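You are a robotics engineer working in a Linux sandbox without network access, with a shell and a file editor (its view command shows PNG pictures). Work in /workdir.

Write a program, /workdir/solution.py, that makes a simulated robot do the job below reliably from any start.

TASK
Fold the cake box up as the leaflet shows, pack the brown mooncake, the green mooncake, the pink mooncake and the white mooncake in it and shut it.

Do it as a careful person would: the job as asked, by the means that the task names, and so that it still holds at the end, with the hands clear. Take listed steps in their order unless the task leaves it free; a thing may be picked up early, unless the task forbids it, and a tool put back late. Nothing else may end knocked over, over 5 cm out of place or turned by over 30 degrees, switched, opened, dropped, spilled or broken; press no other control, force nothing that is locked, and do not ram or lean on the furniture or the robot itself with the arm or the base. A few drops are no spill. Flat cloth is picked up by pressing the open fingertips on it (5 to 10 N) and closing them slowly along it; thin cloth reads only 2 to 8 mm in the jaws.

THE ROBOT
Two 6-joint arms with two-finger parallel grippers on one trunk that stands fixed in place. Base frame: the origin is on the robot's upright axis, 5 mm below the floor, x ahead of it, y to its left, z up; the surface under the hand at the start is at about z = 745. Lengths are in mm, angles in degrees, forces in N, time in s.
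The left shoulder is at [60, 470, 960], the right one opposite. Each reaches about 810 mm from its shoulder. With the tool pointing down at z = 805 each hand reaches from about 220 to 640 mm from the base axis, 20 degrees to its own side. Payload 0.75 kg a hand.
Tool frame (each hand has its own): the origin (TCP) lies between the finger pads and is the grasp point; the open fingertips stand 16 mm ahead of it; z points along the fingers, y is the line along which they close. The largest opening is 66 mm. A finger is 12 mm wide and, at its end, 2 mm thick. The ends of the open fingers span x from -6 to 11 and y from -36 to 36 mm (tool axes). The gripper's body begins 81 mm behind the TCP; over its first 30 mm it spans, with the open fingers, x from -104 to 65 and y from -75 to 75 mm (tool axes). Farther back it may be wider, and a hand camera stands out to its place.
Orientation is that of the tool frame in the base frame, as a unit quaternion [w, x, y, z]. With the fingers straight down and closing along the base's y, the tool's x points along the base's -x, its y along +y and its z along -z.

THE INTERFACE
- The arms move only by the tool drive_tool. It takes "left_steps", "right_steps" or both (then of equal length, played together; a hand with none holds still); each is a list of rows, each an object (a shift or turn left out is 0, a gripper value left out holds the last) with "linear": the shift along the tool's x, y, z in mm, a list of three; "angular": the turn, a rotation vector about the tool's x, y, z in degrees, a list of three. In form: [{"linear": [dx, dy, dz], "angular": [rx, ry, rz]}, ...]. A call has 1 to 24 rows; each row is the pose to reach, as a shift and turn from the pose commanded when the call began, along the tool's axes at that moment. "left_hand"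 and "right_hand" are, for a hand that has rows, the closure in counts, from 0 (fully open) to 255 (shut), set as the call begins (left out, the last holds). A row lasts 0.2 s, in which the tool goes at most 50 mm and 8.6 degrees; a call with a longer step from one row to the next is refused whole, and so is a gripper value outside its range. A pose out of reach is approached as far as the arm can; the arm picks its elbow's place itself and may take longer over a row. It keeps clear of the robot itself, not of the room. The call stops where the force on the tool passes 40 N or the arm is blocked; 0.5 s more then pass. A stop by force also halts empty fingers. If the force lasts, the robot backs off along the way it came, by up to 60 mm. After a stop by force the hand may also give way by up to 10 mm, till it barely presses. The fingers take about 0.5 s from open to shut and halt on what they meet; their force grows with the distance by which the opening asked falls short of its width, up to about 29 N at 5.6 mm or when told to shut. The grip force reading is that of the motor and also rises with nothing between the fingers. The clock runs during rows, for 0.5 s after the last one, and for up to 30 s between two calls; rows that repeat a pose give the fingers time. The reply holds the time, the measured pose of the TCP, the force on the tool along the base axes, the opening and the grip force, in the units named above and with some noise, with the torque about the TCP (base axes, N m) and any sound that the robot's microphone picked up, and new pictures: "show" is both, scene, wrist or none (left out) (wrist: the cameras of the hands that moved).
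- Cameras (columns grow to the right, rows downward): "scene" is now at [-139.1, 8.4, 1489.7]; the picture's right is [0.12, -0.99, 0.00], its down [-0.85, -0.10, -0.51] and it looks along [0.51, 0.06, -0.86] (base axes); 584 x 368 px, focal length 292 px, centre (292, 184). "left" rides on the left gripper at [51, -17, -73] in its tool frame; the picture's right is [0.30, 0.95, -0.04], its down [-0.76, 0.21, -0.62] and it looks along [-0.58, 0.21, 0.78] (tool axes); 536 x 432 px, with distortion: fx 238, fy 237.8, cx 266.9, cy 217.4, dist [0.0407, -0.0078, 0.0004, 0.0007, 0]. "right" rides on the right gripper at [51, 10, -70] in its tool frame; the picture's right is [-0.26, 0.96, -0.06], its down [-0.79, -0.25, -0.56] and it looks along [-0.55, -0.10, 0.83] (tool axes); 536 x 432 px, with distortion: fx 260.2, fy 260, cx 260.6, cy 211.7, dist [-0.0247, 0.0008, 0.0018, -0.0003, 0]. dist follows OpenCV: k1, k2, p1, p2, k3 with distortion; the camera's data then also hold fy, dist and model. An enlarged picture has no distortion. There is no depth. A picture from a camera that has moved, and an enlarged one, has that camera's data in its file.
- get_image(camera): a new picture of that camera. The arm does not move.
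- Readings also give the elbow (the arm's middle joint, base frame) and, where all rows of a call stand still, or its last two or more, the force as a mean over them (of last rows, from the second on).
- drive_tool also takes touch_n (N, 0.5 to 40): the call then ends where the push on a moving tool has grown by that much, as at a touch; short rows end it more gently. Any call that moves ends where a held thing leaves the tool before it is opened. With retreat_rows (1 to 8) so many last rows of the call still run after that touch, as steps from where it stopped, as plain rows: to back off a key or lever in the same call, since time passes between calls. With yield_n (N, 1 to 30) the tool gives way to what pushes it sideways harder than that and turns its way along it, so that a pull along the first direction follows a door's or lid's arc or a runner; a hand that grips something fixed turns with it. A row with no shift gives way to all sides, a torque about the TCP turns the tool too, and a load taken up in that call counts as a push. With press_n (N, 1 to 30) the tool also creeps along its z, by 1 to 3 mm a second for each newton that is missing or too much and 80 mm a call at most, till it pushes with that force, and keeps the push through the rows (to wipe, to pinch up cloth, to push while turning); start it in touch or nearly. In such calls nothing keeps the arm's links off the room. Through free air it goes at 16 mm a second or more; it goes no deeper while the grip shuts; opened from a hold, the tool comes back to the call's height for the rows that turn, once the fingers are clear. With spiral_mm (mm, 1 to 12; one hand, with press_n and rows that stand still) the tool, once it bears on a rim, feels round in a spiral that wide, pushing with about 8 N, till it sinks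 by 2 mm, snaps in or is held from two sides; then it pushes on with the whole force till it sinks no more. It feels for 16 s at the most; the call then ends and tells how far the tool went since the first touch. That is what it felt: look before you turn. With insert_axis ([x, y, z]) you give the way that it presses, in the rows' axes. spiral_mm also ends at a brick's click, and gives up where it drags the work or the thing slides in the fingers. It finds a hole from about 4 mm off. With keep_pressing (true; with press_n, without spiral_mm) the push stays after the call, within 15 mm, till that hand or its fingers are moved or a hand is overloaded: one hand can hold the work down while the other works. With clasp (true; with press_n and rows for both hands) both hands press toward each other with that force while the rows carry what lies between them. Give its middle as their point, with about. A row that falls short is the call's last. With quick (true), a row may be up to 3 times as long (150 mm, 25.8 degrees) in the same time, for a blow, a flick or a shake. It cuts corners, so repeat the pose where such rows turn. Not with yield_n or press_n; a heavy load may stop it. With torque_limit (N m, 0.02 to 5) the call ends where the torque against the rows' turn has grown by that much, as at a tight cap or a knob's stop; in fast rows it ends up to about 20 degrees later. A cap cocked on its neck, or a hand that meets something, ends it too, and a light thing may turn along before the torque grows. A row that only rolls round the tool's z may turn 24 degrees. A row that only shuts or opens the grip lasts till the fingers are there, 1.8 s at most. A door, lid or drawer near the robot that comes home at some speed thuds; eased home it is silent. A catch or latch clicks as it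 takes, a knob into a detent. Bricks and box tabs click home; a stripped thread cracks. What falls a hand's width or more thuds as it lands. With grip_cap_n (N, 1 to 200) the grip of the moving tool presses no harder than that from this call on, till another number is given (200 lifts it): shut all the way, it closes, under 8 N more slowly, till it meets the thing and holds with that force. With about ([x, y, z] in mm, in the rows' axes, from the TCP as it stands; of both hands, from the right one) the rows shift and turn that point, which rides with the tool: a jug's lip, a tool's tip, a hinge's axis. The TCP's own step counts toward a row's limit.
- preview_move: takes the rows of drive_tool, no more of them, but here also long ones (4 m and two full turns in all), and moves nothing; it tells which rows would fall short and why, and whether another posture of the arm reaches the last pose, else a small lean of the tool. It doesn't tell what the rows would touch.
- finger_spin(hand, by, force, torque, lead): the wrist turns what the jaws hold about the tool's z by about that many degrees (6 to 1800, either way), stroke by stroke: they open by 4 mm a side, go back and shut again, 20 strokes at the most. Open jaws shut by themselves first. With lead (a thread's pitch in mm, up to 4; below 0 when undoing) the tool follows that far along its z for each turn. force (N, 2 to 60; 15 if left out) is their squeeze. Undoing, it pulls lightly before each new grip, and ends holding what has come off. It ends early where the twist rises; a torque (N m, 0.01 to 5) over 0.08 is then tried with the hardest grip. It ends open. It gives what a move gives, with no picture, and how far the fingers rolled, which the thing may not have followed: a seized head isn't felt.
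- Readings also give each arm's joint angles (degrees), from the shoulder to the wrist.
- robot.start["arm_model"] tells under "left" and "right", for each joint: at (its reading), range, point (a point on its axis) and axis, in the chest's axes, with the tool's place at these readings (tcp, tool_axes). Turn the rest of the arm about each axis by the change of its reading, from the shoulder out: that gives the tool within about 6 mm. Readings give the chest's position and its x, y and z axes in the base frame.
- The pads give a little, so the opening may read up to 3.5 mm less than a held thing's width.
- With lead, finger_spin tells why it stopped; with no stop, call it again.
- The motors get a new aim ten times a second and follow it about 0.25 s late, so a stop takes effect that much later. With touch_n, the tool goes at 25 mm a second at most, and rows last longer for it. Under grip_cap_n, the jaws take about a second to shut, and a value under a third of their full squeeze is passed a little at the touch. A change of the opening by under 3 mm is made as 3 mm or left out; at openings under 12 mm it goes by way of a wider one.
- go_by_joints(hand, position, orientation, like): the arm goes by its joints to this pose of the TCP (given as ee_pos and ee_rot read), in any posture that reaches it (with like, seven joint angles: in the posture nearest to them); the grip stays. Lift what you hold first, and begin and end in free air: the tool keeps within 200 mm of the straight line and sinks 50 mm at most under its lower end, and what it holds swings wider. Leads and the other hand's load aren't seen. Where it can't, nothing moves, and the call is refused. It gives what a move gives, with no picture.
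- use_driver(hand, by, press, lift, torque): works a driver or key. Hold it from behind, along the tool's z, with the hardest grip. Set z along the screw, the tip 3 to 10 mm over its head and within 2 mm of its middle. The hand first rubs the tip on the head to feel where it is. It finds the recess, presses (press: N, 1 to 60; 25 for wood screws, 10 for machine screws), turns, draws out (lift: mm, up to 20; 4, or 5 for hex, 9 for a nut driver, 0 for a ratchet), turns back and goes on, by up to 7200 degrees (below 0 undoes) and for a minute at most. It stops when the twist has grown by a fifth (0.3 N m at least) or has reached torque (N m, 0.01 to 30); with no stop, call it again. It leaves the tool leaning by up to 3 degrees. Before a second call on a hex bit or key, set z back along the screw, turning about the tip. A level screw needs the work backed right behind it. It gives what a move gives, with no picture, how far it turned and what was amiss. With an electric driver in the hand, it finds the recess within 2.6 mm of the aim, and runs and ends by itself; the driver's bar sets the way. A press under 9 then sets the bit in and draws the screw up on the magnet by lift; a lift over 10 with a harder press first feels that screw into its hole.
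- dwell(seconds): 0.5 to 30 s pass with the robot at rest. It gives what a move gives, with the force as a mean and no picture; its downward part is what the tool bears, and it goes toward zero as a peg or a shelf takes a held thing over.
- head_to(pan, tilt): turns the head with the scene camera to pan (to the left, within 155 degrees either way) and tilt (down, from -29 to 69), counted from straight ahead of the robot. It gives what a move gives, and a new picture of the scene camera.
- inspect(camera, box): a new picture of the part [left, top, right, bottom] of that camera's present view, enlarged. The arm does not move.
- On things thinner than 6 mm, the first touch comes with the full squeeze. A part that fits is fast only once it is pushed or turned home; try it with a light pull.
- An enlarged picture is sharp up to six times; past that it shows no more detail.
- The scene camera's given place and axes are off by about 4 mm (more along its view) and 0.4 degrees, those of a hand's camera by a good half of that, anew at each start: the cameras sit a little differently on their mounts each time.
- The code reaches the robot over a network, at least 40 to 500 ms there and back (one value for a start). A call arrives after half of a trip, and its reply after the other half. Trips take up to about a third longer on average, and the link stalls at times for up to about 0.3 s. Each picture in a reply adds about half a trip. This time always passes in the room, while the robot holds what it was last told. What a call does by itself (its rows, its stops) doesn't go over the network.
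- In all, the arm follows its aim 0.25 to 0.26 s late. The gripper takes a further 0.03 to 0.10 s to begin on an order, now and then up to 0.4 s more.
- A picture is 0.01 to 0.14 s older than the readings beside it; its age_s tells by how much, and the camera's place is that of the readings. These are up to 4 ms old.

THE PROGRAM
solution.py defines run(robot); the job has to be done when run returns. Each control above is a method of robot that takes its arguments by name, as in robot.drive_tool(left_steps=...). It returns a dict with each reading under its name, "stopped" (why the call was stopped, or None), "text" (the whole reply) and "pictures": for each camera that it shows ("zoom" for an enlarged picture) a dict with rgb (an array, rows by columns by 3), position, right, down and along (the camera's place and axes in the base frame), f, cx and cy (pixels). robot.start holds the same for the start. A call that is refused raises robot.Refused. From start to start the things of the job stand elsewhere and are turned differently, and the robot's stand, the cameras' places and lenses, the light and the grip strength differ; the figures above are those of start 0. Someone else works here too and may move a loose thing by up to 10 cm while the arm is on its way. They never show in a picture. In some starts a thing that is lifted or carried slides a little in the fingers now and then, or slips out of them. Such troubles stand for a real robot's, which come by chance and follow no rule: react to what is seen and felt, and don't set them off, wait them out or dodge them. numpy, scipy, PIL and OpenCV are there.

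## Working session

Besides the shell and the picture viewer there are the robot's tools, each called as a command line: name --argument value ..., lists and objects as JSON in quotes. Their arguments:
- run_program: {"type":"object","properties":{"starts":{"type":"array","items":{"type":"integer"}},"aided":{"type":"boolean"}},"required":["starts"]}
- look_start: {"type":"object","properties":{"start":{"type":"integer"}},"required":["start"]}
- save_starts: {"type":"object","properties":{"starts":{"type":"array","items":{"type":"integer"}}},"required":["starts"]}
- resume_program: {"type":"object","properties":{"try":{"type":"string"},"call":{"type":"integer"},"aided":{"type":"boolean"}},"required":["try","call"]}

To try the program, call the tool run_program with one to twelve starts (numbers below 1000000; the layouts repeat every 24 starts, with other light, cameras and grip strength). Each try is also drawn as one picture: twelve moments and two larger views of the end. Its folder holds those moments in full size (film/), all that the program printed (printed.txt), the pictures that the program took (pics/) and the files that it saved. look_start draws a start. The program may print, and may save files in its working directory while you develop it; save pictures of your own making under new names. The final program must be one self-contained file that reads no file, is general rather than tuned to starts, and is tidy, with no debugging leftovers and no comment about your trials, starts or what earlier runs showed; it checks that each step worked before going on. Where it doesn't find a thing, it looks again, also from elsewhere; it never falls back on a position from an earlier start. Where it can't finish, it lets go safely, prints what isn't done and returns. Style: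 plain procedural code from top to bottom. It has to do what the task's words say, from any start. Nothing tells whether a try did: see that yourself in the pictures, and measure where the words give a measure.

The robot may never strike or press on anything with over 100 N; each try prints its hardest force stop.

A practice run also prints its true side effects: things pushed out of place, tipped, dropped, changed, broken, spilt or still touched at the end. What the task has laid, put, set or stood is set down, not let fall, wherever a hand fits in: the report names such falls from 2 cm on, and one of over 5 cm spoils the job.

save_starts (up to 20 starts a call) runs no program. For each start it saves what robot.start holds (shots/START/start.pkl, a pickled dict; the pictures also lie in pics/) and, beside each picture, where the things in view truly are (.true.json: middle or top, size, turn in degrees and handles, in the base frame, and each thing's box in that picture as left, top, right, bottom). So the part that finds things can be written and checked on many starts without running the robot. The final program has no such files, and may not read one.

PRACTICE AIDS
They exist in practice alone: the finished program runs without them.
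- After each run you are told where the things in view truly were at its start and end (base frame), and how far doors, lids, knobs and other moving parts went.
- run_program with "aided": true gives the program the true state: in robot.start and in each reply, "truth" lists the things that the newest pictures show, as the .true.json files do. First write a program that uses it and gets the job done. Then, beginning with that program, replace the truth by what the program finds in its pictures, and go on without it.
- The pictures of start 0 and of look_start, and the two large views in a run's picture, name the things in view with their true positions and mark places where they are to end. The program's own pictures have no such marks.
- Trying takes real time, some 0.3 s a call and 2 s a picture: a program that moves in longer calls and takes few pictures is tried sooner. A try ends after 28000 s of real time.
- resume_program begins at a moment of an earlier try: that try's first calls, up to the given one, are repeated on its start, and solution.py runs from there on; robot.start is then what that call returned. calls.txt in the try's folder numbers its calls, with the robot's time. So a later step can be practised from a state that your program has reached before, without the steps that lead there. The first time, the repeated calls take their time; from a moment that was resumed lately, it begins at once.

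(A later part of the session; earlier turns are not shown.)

```bash
cd /workdir && ls . src dev tools && cat src/a_geom.py src/b_motion.py
```

```text
.:
dev
pics
runs
shots
solution.py
src
start0
tools

dev:
e1.py
e10.py
e11.py
e12.py
e13.py
e14.py
e15.py
e16.py
e17.py
e18.py
e19.py
e2.py
e20.py
e21.py
e3.py
e4.py
e5.py
e6.py
e7.py
e8.py
e9.py
lib0.py
lib1.py
lib2.py
lib3.py
vis0.py

src:
a_geom.py
b_motion.py
c_vision.py
d_look.py

tools:
lg.py
mk.sh
mont.py
plot.py
rep.sh
state.py
"""Folds the roll-end cake box, packs the four mooncakes and shuts it.

Lengths are in mm, angles in degrees, forces in N. Poses are 4 x 4 matrices. The box frame has its origin
on the middle of the box's floor, with y toward the lid and z up. A hand's pose is that of the point
between its fingertips.
"""
import cv2
import numpy as np
from scipy.optimize import least_squares, linear_sum_assignment
from scipy.spatial.transform import Rotation

X, Y, Z = np.eye(3)
HANDS = ("left", "right")
SIDE = {"left": 1, "right": -1}

# What the program knows of the robot and the work; run() fills it.
S = {}


# ---------------------------------------------------------------- geometry

def unit(v):
    return np.asarray(v, float) / np.linalg.norm(v)


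def sin(a):
    return np.sin(np.radians(a))


def cos(a):
    return np.cos(np.radians(a))


def bearing(x, y):
    return np.degrees(np.arctan2(y, x))


def rot(axis, angle):
    return cv2.Rodrigues(unit(axis) * np.radians(angle))[0]


def pose(R, p):
    T = np.eye(4)
    T[:3, :3], T[:3, 3] = R, p
    return T


def shift(p):
    return pose(np.eye(3), p)


def inv(T):
    return np.linalg.inv(T)


def at(T, points):
    return np.asarray(points, float) @ T[:3, :3].T + T[:3, 3]


def twist(v):
    """The pose of a shift v[:3] and a rotation vector v[3:]."""
    return pose(cv2.Rodrigues(np.radians(v[3:]))[0], v[:3])


def untwist(T):
    return np.r_[T[:3, 3], Rotation.from_matrix(T[:3, :3]).as_rotvec(degrees=True)]


def between(A, B, u):
    return A @ twist(u * untwist(inv(A) @ B))


def apart(A, B):
    """Distance and angle between two poses."""
    return np.linalg.norm(untwist(inv(A) @ B).reshape(2, 3), axis=1)


def level(x, y, z, turn):
    return pose(rot(Z, turn), [x, y, z])


def heading(T):
    return bearing(T[0, 0], T[1, 0])


# ---------------------------------------------------------------- the box

def mirrored(half):
    return half + [(-x, y) for x, y in reversed(half)]


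def box_panels():
    """Each panel's parent, a point of its crease, the direction away from the crease, and its flat outline."""
    rows = {
        "floor": (None, (0, 0), Y, mirrored([(86.5, -76.6), (86.5, 76.6)])),
        "front wall": ("floor", (0, -76.6), -Y, mirrored([(88.5, -127.5), (88.5, -76.6)])),
        "wall top": ("front wall", (0, -127.5), -Y, mirrored([(84, -134.3), (84.4, -127.5)])),
        "inner wall": ("wall top", (0, -134.3), -Y, mirrored(
            [(29.7, -183.5), (32.7, -186.5), (63, -186.5), (66, -183.5), (81, -183.5), (84, -134.3)])),
        "back wall": ("floor", (0, 76.6), Y, mirrored([(86.7, 76.6), (86.7, 127.5)])),
        "lid": ("back wall", (0, 127.5), Y, mirrored([(82.6, 127.5), (82.6, 271)])),
        "lid flap": ("lid", (0, 271), Y, mirrored([(77, 271), (65.3, 313)])),
    }
    side = [(86.5, -73.1), (138, -73.1), (138, 73.1), (86.5, 73.1)]
    ear = [(136, 73.1), (136, 112.5), (126, 132.5), (90.3, 132.5), (90.3, 73.1)]
    wing = [(82.1, 135), (91, 136.5), (99, 141.5), (108, 151), (117, 164.5), (125.3, 181), (125.3, 247), (82.1, 265)]
    for name, s in (("left", -1), ("right", 1)):
        rows[name + " side"] = ("floor", (86.5 * s, 0), s * X, np.multiply(side, (s, 1)))
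        rows[name + " wing"] = ("lid", (82.1 * s, 214), s * X, np.multiply(wing, (s, 1)))
        for end, t in ((" front ear", -1), (" back ear", 1)):
            rows[name + end] = (name + " side", (86.5 * s, 73.1 * t), t * Y, np.multiply(ear, (s, t)))
    panels = {}
    for name, (parent, crease, out, outline) in rows.items():
        outline = np.array(outline, np.float32)
        if cv2.contourArea(outline, True) < 0:
            outline = outline[::-1].copy()
        panels[name] = {"parent": parent, "crease": np.r_[crease, -CARD / 2], "out": out, "outline": outline}
    return panels


CARD = 3
PANELS = box_panels()


def on_blank(p):
    return any(cv2.pointPolygonTest(q["outline"], (float(p[0]), float(p[1])), False) >= 0 for q in PANELS.values())


def panel_edges(name):
    """The ends and the outward normal of each edge of a flat panel."""
    corners = np.pad(PANELS[name]["outline"].astype(float), ((0, 0), (0, 1)))
    return [(a, b, unit(np.cross(b - a, Z))) for a, b in zip(corners, np.roll(corners, -1, 0))]


def panel_faces(name):
    """The corners, normal and redness of each face of a flat panel; cut edges are not red."""
    edges = panel_edges(name)
    top = np.array([a for a, _, _ in edges])
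    rims = [(np.array([a, b, b - CARD * Z, a - CARD * Z]), n, 1 if on_blank((a + b + n) / 2) else .3)
            for a, b, n in edges]
    return rims + [(top, Z, 1), (top - CARD * Z, -Z, 1)]


FACES = {name: panel_faces(name) for name in PANELS}


def folded(name, angles):
    """The motion that takes a panel from the flat blank to its place at these fold angles."""
    panel = PANELS[name]
    if panel["parent"] is None:
        return np.eye(4)
    R = rot([panel["out"][1], -panel["out"][0], 0], angles[name])
    return folded(panel["parent"], angles) @ pose(R, panel["crease"] - R @ panel["crease"])


# ---------------------------------------------------------------- the arms

TIP = shift([2.5, 0, 16])
DOWN = np.diag([-1., 1, -1])


def shoulder(hand):
    return np.array([60., 470 * SIDE[hand], 960])


def forward(hand, q):
    """The tool's pose, the elbow and the wrist at six joint angles."""
    s = SIDE[hand]
    upper = rot(Z, -s * q[0]) @ rot(Y, q[1])
    fore = upper @ rot(Y, q[2] - 90)
    R = fore @ rot(X, -s * q[3]) @ rot(Y, q[4]) @ rot(X, -s * q[5]) @ rot(Y, 90)
    elbow = shoulder(hand) + upper @ [59.55, 0, 300]
    wrist = elbow + 300 * fore[:, 0]
    return pose(R, wrist + 199.7 * R[:, 2]), elbow, wrist


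def joints_for(hand, T):
    """The six joint angles for a tool pose; beyond reach, those of the stretched arm."""
    s = SIDE[hand]
    w = at(T, [0, 0, -199.7]) - shoulder(hand)
    a, b = 305.85, 300
    d = min(np.linalg.norm(w), a + b - 1e-3)
    swing, rise = bearing(w[0], w[1]), bearing(np.hypot(w[0], w[1]), w[2])
    upper = 78.773 - rise - np.degrees(np.arccos((a * a + d * d - b * b) / (2 * a * d)))
    fore = np.degrees(np.arccos((b * b + d * d - a * a) / (2 * b * d))) - rise
    M = (rot(Z, swing) @ rot(Y, fore)).T @ T[:3, :3] @ rot(Y, -90)
    return np.array([-s * swing, upper, fore + 90 - upper, -s * bearing(-M[2, 0], M[1, 0]),
                     np.degrees(np.arccos(np.clip(M[0, 0], -1, 1))), -s * bearing(M[0, 2], M[0, 1])])


def reachable(hand, T):
    """Whether the fingertips can take this pose in the base frame with a margin at every joint."""
    q = joints_for(hand, T @ inv(TIP))
    inside = np.all(q > [-100, -30, 36, -85, 25, -165]) and np.all(q < [100, 66, 140, 85, 121, 165])
    return inside and forward(hand, q)[2][0] > 200


def tool(azimuth, tilt, roll=0):
    """The fingers pointing down, tipped toward an azimuth and rolled about themselves."""
    return rot(Z, azimuth) @ rot(Y, -tilt) @ DOWN @ rot(Z, roll)


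# ---------------------------------------------------------------- moving

# Stiffness of the joints, in N m a radian.
STIFFNESS = np.array([65, 255, 240, 78, 37, 10.4])


def read_pose(hand):
    w, x, y, z = S["reply"][hand + "_ee_rot"]
    return pose(Rotation.from_quat([x, y, z, w]).as_matrix(), S["reply"][hand + "_ee_pos"])


def read_joints(hand):
    """The joint angles, finer than they are reported."""
    T = read_pose(hand)
    T[:3, :3] = between(T, forward(hand, np.delete(S["reply"][hand + "_joint angles"], 2))[0], .5)[:3, :3]
    return joints_for(hand, T)


def opening(hand):
    return S["reply"][hand + "_finger_gap"]


def stand(hand, errors):
    """How the arm as a whole sits off its nominal place."""
    return shift(shoulder(hand)) @ twist(errors[6:12]) @ shift(-shoulder(hand))


def true_pose(hand, q, errors):
    """The tool's pose at these joint readings, given the errors of the joints, the stand and the camera."""
    return stand(hand, errors) @ forward(hand, q + errors[:6])[0]


def readings_for(hand, T):
    """The joint readings at which the fingertips truly take a pose in the box frame."""
    errors = S["errors"][hand]
    return joints_for(hand, inv(stand(hand, errors)) @ S["box"] @ T @ inv(TIP)) - errors[:6]


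def here(hand):
    return inv(S["box"]) @ true_pose(hand, read_joints(hand), S["errors"][hand]) @ TIP


def slack(hand, q):
    """The least and the most by which each joint rests off its command, from weight and friction."""
    T, elbow, wrist = forward(hand, q)
    e, f, t = np.diff([shoulder(hand), elbow, wrist, T[:3, 3]], axis=0) @ rot(Z, -SIDE[hand] * q[0])[:, 0]
    return (np.array([-.31, -.05 + .0013 * e + .0007 * f, .08, -.1, -.05 + .0015 * t, -.28]),
            np.array([.31, .2 + .005 * e + .0026 * f + .001 * t, .62 + .0013 * f, .1, .18 + .0015 * t, .22]))


def give(hand, q, force):
    """How far the joints give when the fingertips push with this force."""
    p = np.array([at(forward(hand, q + e)[0], TIP[:3, 3]) for e in np.eye(7, 6) * .01])
    return np.degrees((p[:6] - p[6]) / np.radians(.01) / 1000 @ force / STIFFNESS)


def subdivide(ways, mm, deg):
    """Splits the hands' equally long lists of poses into steps of at most mm and deg, without the first pose."""
    steps = {hand: [] for hand in ways}
    for legs in zip(*(zip(way, way[1:]) for way in ways.values())):
        count = int(max(np.max(apart(A, B) / (mm, deg)) for A, B in legs)) + 1
        for hand, (A, B) in zip(ways, legs):
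            steps[hand] += [between(A, B, (k + 1) / count) for k in range(count)]
    return steps


def padded(ways):
    count = max(len(way) for way in ways.values())
    return {hand: way + way[-1:] * (count - len(way)) for hand, way in ways.items()}


def drive(commands, gaps, rest, **options):
    """Plays tool poses in the base frame and rest rows after them; returns why it was stopped, or None."""
    rows = subdivide(padded({hand: [S["command"][hand]] + way for hand, way in commands.items()}), 48, 8.4)
    rows = {hand: way + way[-1:] * rest for hand, way in rows.items()}
    for hand, gap in gaps.items():
        options[hand + "_hand"] = round(255 * (1 - float(np.clip(gap / 66, 0, 1))))
    for first in range(0, max(map(len, rows.values())), 24):
        for hand, way in rows.items():
            steps = [untwist(inv(S["command"][hand]) @ T).tolist() for T in way[first:first + 24]]
            options[hand + "_steps"] = [{"linear": v[:3], "angular": v[3:]} for v in steps]
        reply = S["reply"] = S["robot"].drive_tool(**options)
        S["command"].update({hand: way[first:first + 24][-1] for hand, way in rows.items()})
        S["clicks"] += reply["text"].count("click")
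        if reply["stopped"] or "out of reach" in reply["text"]:
            return reply["stopped"] or "a pose was out of reach"
    return None


def commands_for(hand, way, force):
    """The commands that make the soft arm follow a way in the box frame and come to push with this force."""
    before = S["push"][hand]
    ramp = int(np.linalg.norm(force - before) / 4.01) + 1
    last = read_joints(hand)
    low, high = slack(hand, last)
    lag = np.clip((high - last + joints_for(hand, S["command"][hand])) / (high - low), 0, 1)
    commands = []
    for k, T in enumerate(way + way[-1:] * (ramp - len(way))):
        q = readings_for(hand, T)
        lag, last = np.clip(lag + (q - last) / .15, 0, 1), q
        low, high = slack(hand, q)
        lead = give(hand, q, S["box"][:3, :3] @ (before + (force - before) * min(1, (k + 1) / ramp)))
        commands.append(forward(hand, q + lead - high + np.clip(lag + lead / .3, 0, 1) * (high - low))[0])
    S["aim"][hand], S["push"][hand] = S["box"] @ way[-1], force
    return commands


def move_both(ways, gaps=None, forces=None, mm=30, deg=6, rest=0, loaded=False, **options):
    """Moves the hands through lists of poses in the box frame, by at most mm and deg a row.

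    A stop raises RuntimeError. The exception is card that slides out of the jaws, as it is meant to in folding:
    then both hands take up their aims and forces again.
    """
    steps = subdivide(padded({hand: [here(hand)] + way for hand, way in ways.items()}), mm, deg) if ways else {}
    commands = {hand: [S["command"][hand]] for hand in gaps or {}}
    for hand, way in steps.items():
        commands[hand] = commands_for(hand, way, (forces or {}).get(hand, 0 * Z))
    for _ in range(4):
        stop = drive(commands, gaps or {}, rest, **options)
        if stop is None:
            return
        forces, S["push"] = S["push"], {hand: 0 * Z for hand in HANDS}
        for hand in HANDS:
            q = read_joints(hand)
            S["command"][hand] = forward(hand, q - np.mean(slack(hand, q), 0))[0]
            S["adrift"].add(hand)
        if loaded or "left the tool" not in stop:
            break
        steps = subdivide({hand: [here(hand), inv(S["box"]) @ S["aim"][hand]] for hand in HANDS}, min(mm, 10), deg)
        commands = {hand: commands_for(hand, steps[hand], forces[hand]) for hand in HANDS}
    raise RuntimeError(stop)


def move(hand, *way, gap=None, press=0, **options):
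    """Moves one hand through poses in the box frame, pressing down with so many newtons."""
    move_both({hand: list(way)} if way else {}, None if gap is None else {hand: gap}, {hand: -press * Z}, **options)


def swing(hand, T, **options):
    """Goes to a pose through free air, with every joint turning evenly."""
    errors = S["errors"][hand]
    way = np.linspace(read_joints(hand), readings_for(hand, T), 7)[1:]
    move(hand, *(inv(S["box"]) @ true_pose(hand, q, errors) @ TIP for q in way), mm=45, deg=8, **options)


def jump(hand, T):
    """Sends the tool to a pose in the base frame outright, so that its command is known exactly."""
    x, y, z, w = Rotation.from_matrix(T[:3, :3]).as_quat().tolist()
    S["reply"] = S["robot"].go_by_joints(hand=hand, position=T[:3, 3].tolist(), orientation=[w, x, y, z],
                                         like=np.insert(joints_for(hand, T), 2, 0).tolist())
    S["command"][hand], S["aim"][hand], S["push"][hand] = T, S["box"] @ here(hand), 0 * Z
    S["adrift"].discard(hand)


def rise(hand, height=90, **options):
    """Lifts the fingertips clear of the box. After a stop, this is where the hand's command is set anew."""
    T = here(hand)
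    if T[2, 3] < height - 5:
        move(hand, shift((height - T[2, 3]) * Z) @ T, **options)
    if hand in S["adrift"]:
        jump(hand, shift(10 * Z) @ read_pose(hand))


def aside(hand):
    return pose(DOWN, [300, 560 * SIDE[hand], 980])


def park(hand):
    rise(hand, 120)
    T = inv(S["box"]) @ aside(hand) @ TIP
    if apart(here(hand), T)[0] > 40:
        swing(hand, T)


def wait(seconds):
    S["reply"] = S["robot"].dwell(seconds=seconds)
    S["clicks"] += S["reply"]["text"].count("click")


def let_go(hand):
    """Eases the jaws open and draws the hand back from whatever it touches."""
    T = here(hand)
    if T[2, 3] < 100:
        move(hand, T @ shift(-6 * Z), gap=opening(hand) + 6)
        move(hand, T @ shift(-45 * Z), gap=opening(hand) + 20, mm=10)
    rise(hand)


def attempt(hands, skill, *arguments):
    """Runs a skill; if the robot is stopped in it, these hands let go, so that it can be tried again."""
    try:
        skill(*arguments)
    except RuntimeError:
        for hand in hands:
            let_go(hand)


def facing(hand, p):
    """The direction from the hand's shoulder to a point, as an azimuth in the box frame."""
    return bearing(*(np.asarray(p) - at(inv(S["box"]), shoulder(hand)))[:2])


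def astride(hand, p, direction):
    """The fingers pointing down at a point and closing along a direction, with the lesser roll of the wrist."""
    choices = [tool(bearing(*direction[:2]) + turn, 0) for turn in (-90, 90)]
    return min(choices, key=lambda R: abs(readings_for(hand, pose(R, p))[5]))


def leaned(hand, T):
    """The pose with the hand leaning toward its shoulder, as far as the arm needs to reach it."""
    axis = rot(Z, facing(hand, T[:3, 3])) @ -Y
    for angle in np.arange(0, 60, .5):
        U = pose(rot(axis, angle) @ T[:3, :3], T[:3, 3])
        if readings_for(hand, U)[2] > 46:
            break
    return U
```

```bash
cd /workdir && cat src/c_vision.py src/d_look.py
```

```text
# ---------------------------------------------------------------- seeing the box

def stated_pose(picture):
    u, _, vt = np.linalg.svd(np.stack([picture["right"], picture["down"], picture["along"]], 1))
    return pose(u @ vt, picture["position"])


def pixels(picture, C, points):
    """Where points lie in a picture taken from the camera pose C."""
    d = (np.asarray(points, float) - C[:3, 3]) @ C[:3, :3]
    z = np.maximum(d[..., 2], 1)
    x, y = d[..., 0] / z, d[..., 1] / z
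    if picture.get("dist") is not None:
        k1, k2, p1, p2, k3 = picture["dist"]
        r = np.minimum(x * x + y * y, 3.5)
        g = 1 + r * (k1 + r * (k2 + r * k3))
        x, y = x * g + 2 * p1 * x * y + p2 * (r + 2 * x * x), y * g + p1 * (r + 2 * y * y) + 2 * p2 * x * y
    uv = [picture["cx"] - .5 + picture["f"] * x, picture["cy"] - .5 + picture.get("fy", picture["f"]) * y]
    return np.clip(np.stack(uv, -1), -5000, 5000)


def sample(image, uv):
    return cv2.remap(image.astype(np.float32), uv.astype(np.float32), None, cv2.INTER_LINEAR)


def blur(image, sigma):
    return cv2.GaussianBlur(image, (0, 0), sigma)


def disc(radius):
    return cv2.getStructuringElement(cv2.MORPH_ELLIPSE, (2 * radius + 1, 2 * radius + 1))


def redness(picture):
    """How much each pixel looks like the card (0 to 1), and where the dark robot is not in the way."""
    red, green = (picture["rgb"][..., k].astype(np.float32) + 1 for k in (0, 1))
    table = green >= np.percentile(green, 80)
    red, green = red / np.median(red[table]), green / np.median(green[table])
    card = np.clip((red - green) / (red + green) / .44, 0, 1)
    dark = blur(red, 1) < np.where(blur(card, 1) < .5, .4, .12)
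    dark = cv2.dilate(cv2.erode(dark.astype(np.uint8), disc(2)), disc(5))
    return card, 1 - dark.astype(np.float32)


def draw_box(picture, C, angles):
    """The redness that a camera at C, in the box frame, would see of the box at these fold angles."""
    height, width = picture["rgb"].shape[:2]
    image = np.zeros((2 * height, 2 * width), np.float32)
    nearness = np.zeros_like(image)
    f, centre = 2 * picture["f"], 2 * np.array([picture["cx"], picture["cy"]]) - .5
    for name, faces in FACES.items():
        T = inv(C) @ folded(name, angles)
        for corners, normal, value in faces:
            p, n = at(T, corners), T[:3, :3] @ normal
            if n @ p[0] > -10:
                continue
            uv = centre + f * p[:, :2] / p[:, 2:]
            u0, v0 = np.maximum(uv.min(0), 0).astype(int)
            u1, v1 = np.minimum(uv.max(0) + 2, image.shape[::-1]).astype(int)
            if u1 <= u0 or v1 <= v0:
                continue
            face = np.zeros((v1 - v0, u1 - u0), np.uint8)
            cv2.fillPoly(face, [np.round((uv - (u0, v0)) * 16).astype(np.int32)], 1, shift=4)
            n = n / (n @ p[0])
            near = np.add.outer(np.float32(n[1] * (np.arange(v0, v1) - centre[1]) / f + n[2]),
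                                np.float32(n[0] * (np.arange(u0, u1) - centre[0]) / f)) * face
            image[v0:v1, u0:u1][near > nearness[v0:v1, u0:u1]] = value
            np.maximum(nearness[v0:v1, u0:u1], near, out=nearness[v0:v1, u0:u1])
    return cv2.resize(image, (width, height), interpolation=cv2.INTER_AREA)


def fit_box(picture, C, B, angles, search):
    """Fits the box's place and fold angles to a scene picture; search maps panels to the angles worth trying.

    Returns the pose, the angles and the share of the box's area that the fit leaves unexplained.
    """
    card, clear = redness(picture)
    names = [name for name in angles if angles[name] or name in search]
    x = np.array([B[0, 3], B[1, 3], heading(B)] + [angles[name] for name in names], float)
    steps = np.array([1, 1, .3] + [.5 if name in ("back wall", "lid") else 1.5 for name in names])

    def drawn(x):
        return draw_box(picture, inv(level(x[0], x[1], B[2, 3], x[2])) @ C, {**angles, **dict(zip(names, x[3:]))})

    def misfit(x, scale):
        d = cv2.resize((drawn(x) - card) * clear, None, fx=1 / scale, fy=1 / scale, interpolation=cv2.INTER_AREA)
        return blur(d, 1).ravel()

    def refine(x, count, scale):
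        d = np.diag(steps * scale * .7)[:count]
        J = np.stack([misfit(x + e, scale) - misfit(x - e, scale) for e in d]) / 2
        H = J @ J.T + .3 / scale * np.eye(count)
        for _ in range(4):
            x = x - np.clip(np.linalg.solve(H, J @ misfit(x, scale)), -2, 2) @ d
        return x

    for scale in (16, 6, 2):
        x = refine(x, 3, scale)
    for name, trials in search.items():
        tried = np.tile(x, (len(trials), 1))
        tried[:, 3 + names.index(name)] = trials
        x = min(tried, key=lambda x: np.sum(misfit(x, 1) ** 2))
    for scale in (2, 1):
        x = refine(x, len(x), scale)
    box = drawn(x) * clear
    unexplained = np.sum(np.abs(box - card) * cv2.dilate(box, disc(8)) * clear) / (box.sum() + 1)
    return level(x[0], x[1], B[2, 3], x[2]), {**angles, **dict(zip(names, x[3:]))}, unexplained


def fit_camera(picture, C, angles, reach):
    """Fits a camera's pose in the box frame to the edges of the panels that lie flat, searched within reach pixels.

    Returns the pose and the weights of its errors, or None if too few edges are seen.
    """
    points = [(a + (b - a) * u, n) for name in PANELS if np.allclose(folded(name, angles), np.eye(4))
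              for a, b, n in panel_edges(name) for u in np.arange(2, np.linalg.norm(b - a) - 1, 4) / np.linalg.norm(b - a)]
    points, normals = np.array([(p, n) for p, n in points if not on_blank(p + 5 * n)]).transpose(1, 0, 2)
    card, clear = redness(picture)
    layers = np.dstack([picture["rgb"][..., 0].astype(float) - picture["rgb"][..., 1], card, clear])
    v = np.zeros(6)
    for width in np.r_[np.geomspace(reach, 3, 7), 3]:
        uv = pixels(picture, C @ twist(v), points)
        along = pixels(picture, C @ twist(v), points + np.cross(Z, normals)) - uv
        along /= np.linalg.norm(along, axis=1, keepdims=True) + 1e-9
        across = along[:, ::-1] * (-1, 1)
        t = np.arange(-width - 3, width + 3.1, .5)
        line = uv[:, None] + t[:, None] * across[:, None]
        tone, red, free = sum(sample(layers, line + k * along[:, None]) for k in (-1, 0, 1)).transpose(2, 0, 1) / 3
        t, drop = t[6:-6], tone[:, 4:-8] - tone[:, 8:-4]
        score = drop * (red[:, :-12] > .6) * (red[:, 12:] < .45) * (free[:, :-12] + free[:, 12:] > 1.99)
        score *= 1 - .5 * np.abs(t) / width
        k, i = np.arange(len(uv)), np.clip(score.argmax(1), 1, len(t) - 2)
        before, peak, after = drop[k, i - 1], drop[k, i], drop[k, i + 1]
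        offset = t[i] + .25 * np.clip((before - after) / np.minimum(before - 2 * peak + after, -1e-3), -2, 2)
        found = score[k, i] > 8
        if found.sum() < 25:
            return None
        edge = (uv + offset[:, None] * across)[found]
        prior = np.diag([15.] * 3 + [4.] * 3) ** 2
        for _ in range(4):
            r = [np.sum((pixels(picture, C @ twist(v + e), points[found]) - edge) * across[found], 1)
                 for e in np.eye(7, 6) * .01]
            J, r = (r[:6] - r[6]) / .01, r[6]
            weight = 1 / (1 + (5 * r / width) ** 2) * (3 / width) ** 2
            H = (J * weight) @ J.T + inv(prior)
            v = v - np.linalg.solve(H, J @ (weight * r) + inv(prior) @ v)
    if np.median(np.abs(r)) > .6:
        return None
    play = np.diag([.3] * 3 + [.1] * 3) * (picture.get("dist") is not None)
    return C @ twist(v), np.linalg.cholesky(inv(inv(H) + play ** 2)).T


def zoom(points):
    """An enlarged scene picture that holds these points of the base frame."""
    uv = pixels(S["scene"], stated_pose(S["scene"]), points)
    size = np.array(S["scene"]["rgb"].shape[1::-1])
    half = size * np.clip(np.max(np.ptp(uv, axis=0) / size), 1 / 6, 1) / 2
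    middle = np.clip((uv.min(0) + uv.max(0)) / 2, half, size - half)
    box = np.r_[middle - half, middle + half].round().astype(int).tolist()
    return S["robot"].inspect(camera="scene", box=box)["pictures"]["zoom"]


def camera(name, q, errors):
    """The true pose of the scene camera, or of a hand's camera at the joint readings q."""
    if name == "scene":
        return S["mount"][name] @ twist(errors[name])
    return true_pose(name, q, errors[name]) @ S["mount"][name] @ twist(errors[name][12:])


def box_corners(angles):
    return np.vstack([at(folded(name, angles), faces[-1][0]) for name, faces in FACES.items()])


def look(search=None):
    """Measures where the box is and how it is folded; search maps panels to the range their angle may be in."""
    search = {name: np.arange(low, high + 1, 4.) for name, (low, high) in (search or {}).items()}
    for margin in (1.15, 1.6, 1.15):
        picture = zoom(at(S["box"], margin * np.r_[box_corners(S["angles"]), [[90, 0, 60]]]))
        before = S["box"]
        S["box"], S["angles"], S["misfit"] = fit_box(picture, camera("scene", None, S["errors"]), before, S["angles"], search)
        if S["misfit"] < .2 and apart(before, S["box"])[0] < 30:
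            break
    return picture


def plane(xs, ys, z):
    return np.stack([*np.meshgrid(xs, ys), np.full((len(ys), len(xs)), z)], -1)


def find_blank():
    """Turns the head till it sees the flat blank, and finds where that lies, roughly."""
    for pan, tilt in ((10, 52), (25, 52), (-10, 52)):
        S["reply"] = S["robot"].head_to(pan=pan, tilt=tilt)
        picture = S["scene"] = S["reply"]["pictures"]["scene"]
        S["mount"]["scene"] = stated_pose(picture)
        card, clear = redness(picture)
        points = plane(np.arange(-100, 1100, 6), np.arange(-800, 1000, 6), S["box"][2, 3])
        evidence = sample((card - .5) * clear, pixels(picture, stated_pose(picture), points))
        matches = []
        for turn in range(-180, 180, 3):
            shape = np.zeros((111, 111), np.float32)
            for panel in PANELS.values():
                cv2.fillPoly(shape, [np.int32(panel["outline"] @ rot(Z, turn)[:2, :2].T / 6 + 55.5)], 1)
            _, score, _, (i, j) = cv2.minMaxLoc(cv2.filter2D(evidence, -1, shape / shape.sum()))
            matches.append((score, *points[j, i], turn))
        if max(matches)[0] > .25:
            S["box"] = level(*max(matches)[1:])
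            return
    raise RuntimeError("the flat blank isn't to be seen")


# ---------------------------------------------------------------- calibration

# Likely errors of an arm (joints, stand, camera) and of the scene camera.
ARM_ERRORS = [1.2, .6, .6, 3, 2, 3] + [5, 2.5, 2, .25, .25, .01] + [2, 2, 3.5, .25, .25, .25]
SCENE_ERRORS = [4, 4, 7, .4, .4, .4]


def viewpoints(hand, count):
    """Varied poses above the blank, in the base frame, from which the hand's camera sees it."""
    chance = np.random.default_rng(len(S["views"]))
    eye = inv(TIP) @ S["mount"][hand]
    middle, poses = at(S["box"], [0, 60 * SIDE[hand] - 40, 0]), []
    for k in range(20000):
        R = rot([*chance.normal(size=2), 0], chance.uniform(0, 35)) @ tool(-50 * SIDE[hand], 10, chance.uniform(-160, 160))
        sight = R @ eye[:3, 2]
        p = middle + chance.normal(size=3) * (50, 50, 0) - sight * chance.uniform(180, 320 + .03 * k) - R @ eye[:3, 3]
        clear = p[2] > S["box"][2, 3] + 70 and 300 < p[0] < S["box"][0, 3] + 60
        if clear and sight[2] < -.45 and reachable(hand, pose(R, p)):
            poses.append(pose(R, p))
        if len(poses) == count:
            break
    return sorted(poses, key=lambda T: joints_for(hand, T @ inv(TIP))[5])


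def calibrate(reach):
    """Shows the flat blank to all three cameras, and fits their errors and the arms' to all views so far."""
    views, places = S["views"], S["places"]
    pictures = [("scene", None, look())]
    for hand in HANDS:
        rise(hand, 100)
        for T in viewpoints(hand, 10):
            swing(hand, inv(S["box"]) @ T, gap=66, rest=1, show="wrist")
            pictures.append((hand, read_joints(hand), S["reply"]["pictures"][hand]))
        park(hand)
        if not places:
            mounts = [untwist(inv(S["mount"][hand]) @ inv(forward(hand, q)[0]) @ stated_pose(picture))
                      for name, q, picture in pictures if name == hand]
            S["mount"][hand] = S["mount"][hand] @ twist(np.mean(mounts, 0))
    before = S["box"]
    pictures.append(("scene", None, look()))
    if apart(before, S["box"])[0] > 4:
        return False
    for name, q, picture in pictures:
        if name != "scene":
            q = (q + joints_for(name, stated_pose(picture) @ inv(S["mount"][name]))) / 2
        fit = fit_camera(picture, inv(S["box"]) @ camera(name, q, S["errors"]), S["angles"], reach)
        fit = fit and fit_camera(picture, fit[0], S["angles"], 4)
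        if fit:
            views.append((name, q, len(places), *fit))
    places.append([*S["box"][:2, 3], heading(S["box"])])
    spread = np.array(2 * ARM_ERRORS + SCENE_ERRORS)

    def unpack(x):
        boxes = [level(u, v, x[42], turn) for u, v, turn in x[43:].reshape(-1, 3)]
        return {"left": x[:18], "right": x[18:36], "scene": x[36:42]}, boxes

    def misses(x):
        errors, boxes = unpack(x)
        return np.concatenate([x[:42] / spread] + [weights @ untwist(inv(boxes[k] @ C) @ camera(name, q, errors))
                                                   for name, q, k, C, weights in views])

    guess = np.r_[S["errors"]["left"], S["errors"]["right"], S["errors"]["scene"], S["box"][2, 3], np.ravel(places)]
    S["errors"], boxes = unpack(least_squares(misses, guess, loss="soft_l1", x_scale="jac", ftol=1e-5).x)
    S["box"] = boxes[-1]
    return all(sum(view[0] == name for view in views) >= least for name, least in (("left", 6), ("right", 6), ("scene", 1)))


# ---------------------------------------------------------------- seeing the table and the cakes

# The cakes' colours, as the logarithms of red over green and blue over green against the table's.
CAKES = {"brown": (.75, -.6), "green": (-.2, -.55), "pink": (.45, .1), "white": (.03, -.03)}
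CAKE_TOP = 23
TABLE_X, TABLE_Y = np.arange(150, 850, 2), np.arange(-560, 700, 2)


def flower(radius, turn):
    """The pattern pressed into a mooncake's top, at a pixel a millimetre."""
    k = (np.arange(-22, 23) + 1j * np.arange(-22, 23)[:, None]) / radius
    rings = [(0, .76), (0, .14)] + [(.43 * np.exp(1j * np.radians(turn + a)), .2) for a in range(0, 360, 60)]
    lines = -np.exp(-np.min([(abs(k - c) - r) ** 2 for c, r in rings], 0) * radius ** 2 / 2.4).astype(np.float32)
    return lines - blur(lines, 2)


FLOWERS = [flower(radius, turn) for radius in (22.5, 24, 25.5, 27) for turn in range(0, 60, 10)]


def find_flowers(picture, C, xs, ys):
    """The mooncakes' tops in this part of the base frame, as pairs of a score and a point."""
    points = plane(xs, ys, S["box"][2, 3] + CAKE_TOP)
    grey = blur(sample(np.log(picture["rgb"].mean(2) + 20), pixels(picture, C, points)), .6)
    lines = np.tanh((grey - blur(grey, 2)) / .06) + np.float32(.01)
    score = np.pad(np.max([cv2.matchTemplate(lines, f, cv2.TM_CCORR_NORMED) for f in FLOWERS], 0), 22)
    found = []
    while score.max() > .3:
        _, best, _, (i, j) = cv2.minMaxLoc(score)
        found.append((best, points[j, i]))
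        cv2.circle(score, (i, j), 40, 0, -1)
    return found


def survey():
    """With the arms aside, finds the box, the bare part of the table and the mooncakes."""
    for hand in HANDS:
        park(hand)
    look()
    C, z = camera("scene", None, S["errors"]), S["box"][2, 3] - CARD
    points = plane(TABLE_X, TABLE_Y, z)
    top, found = np.zeros(points.shape[:2] + (5,), np.float32), []
    for low, high in ((130, 650), (-440, 200)):
        picture = zoom([(x, y, z) for x in (230, 780) for y in (low, high)])
        uv = pixels(picture, C, points)
        seen = sample(np.ones(picture["rgb"].shape[:2]), uv) > .999
        top[seen] = np.dstack([sample(blur(picture["rgb"].astype(np.float32), .7), uv),
                               sample(np.dstack(redness(picture)), uv)])[seen]
        found += find_flowers(picture, C, np.arange(190, 800), np.arange(low - 60, high + 60))
    tone = blur(np.log(top[..., :3] + 20), 1)
    smooth = np.linalg.norm(np.gradient(tone, axis=(0, 1)), axis=0).max(2) < .022
    count, patches = cv2.connectedComponents(cv2.erode(np.uint8(smooth & (top[..., 3] < .4)), disc(8)))
    beside = (np.linalg.norm(points - S["box"][:3, 3], axis=2) < 330) & (top[..., 4] > .5) & (patches > 0)
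    beside &= np.ptp(tone - np.median(tone[beside], 0), axis=2) < .12
    S["bare"] = cv2.dilate(np.uint8(np.bincount(patches[beside], minlength=count)[patches] > 1500), disc(8))
    S["table"] = cv2.convexHull(np.r_[S["table"], np.float32(points[S["bare"] > 0][:, None, :2])])
    cakes = []
    for _, p in sorted(found, key=lambda item: -item[0]):
        if inside(S["table"], p) > -30 and all(np.linalg.norm(p - other) > 38 for other in cakes):
            cakes.append(p)
    behind = [C[:3, 3] + (p - C[:3, 3]) * (z - C[2, 3]) / (p[2] - C[2, 3]) for p in cakes[:4]]
    tones = [tone[np.linalg.norm(points - p, axis=2) < 15].mean(0) - np.median(tone[beside], 0) for p in behind]
    unlike = [[np.hypot(*(t[::2] - t[1] - colour)) for colour in CAKES.values()] for t in tones]
    S["cakes"] = {list(CAKES)[j]: cakes[i] for i, j in zip(*linear_sum_assignment(np.reshape(unlike, (-1, 4))))}


def inside(outline, p):
    """How far a point lies inside an outline; negative outside."""
    return cv2.pointPolygonTest(outline, (float(p[0]), float(p[1])), True)


def table_edge(x, y, direction):
    """Where one leaves the table on going from a point in a direction."""
    p = np.array([x, y, 0.])
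    while inside(S["table"], p) > 0:
        p += 2 * direction
    return p
```

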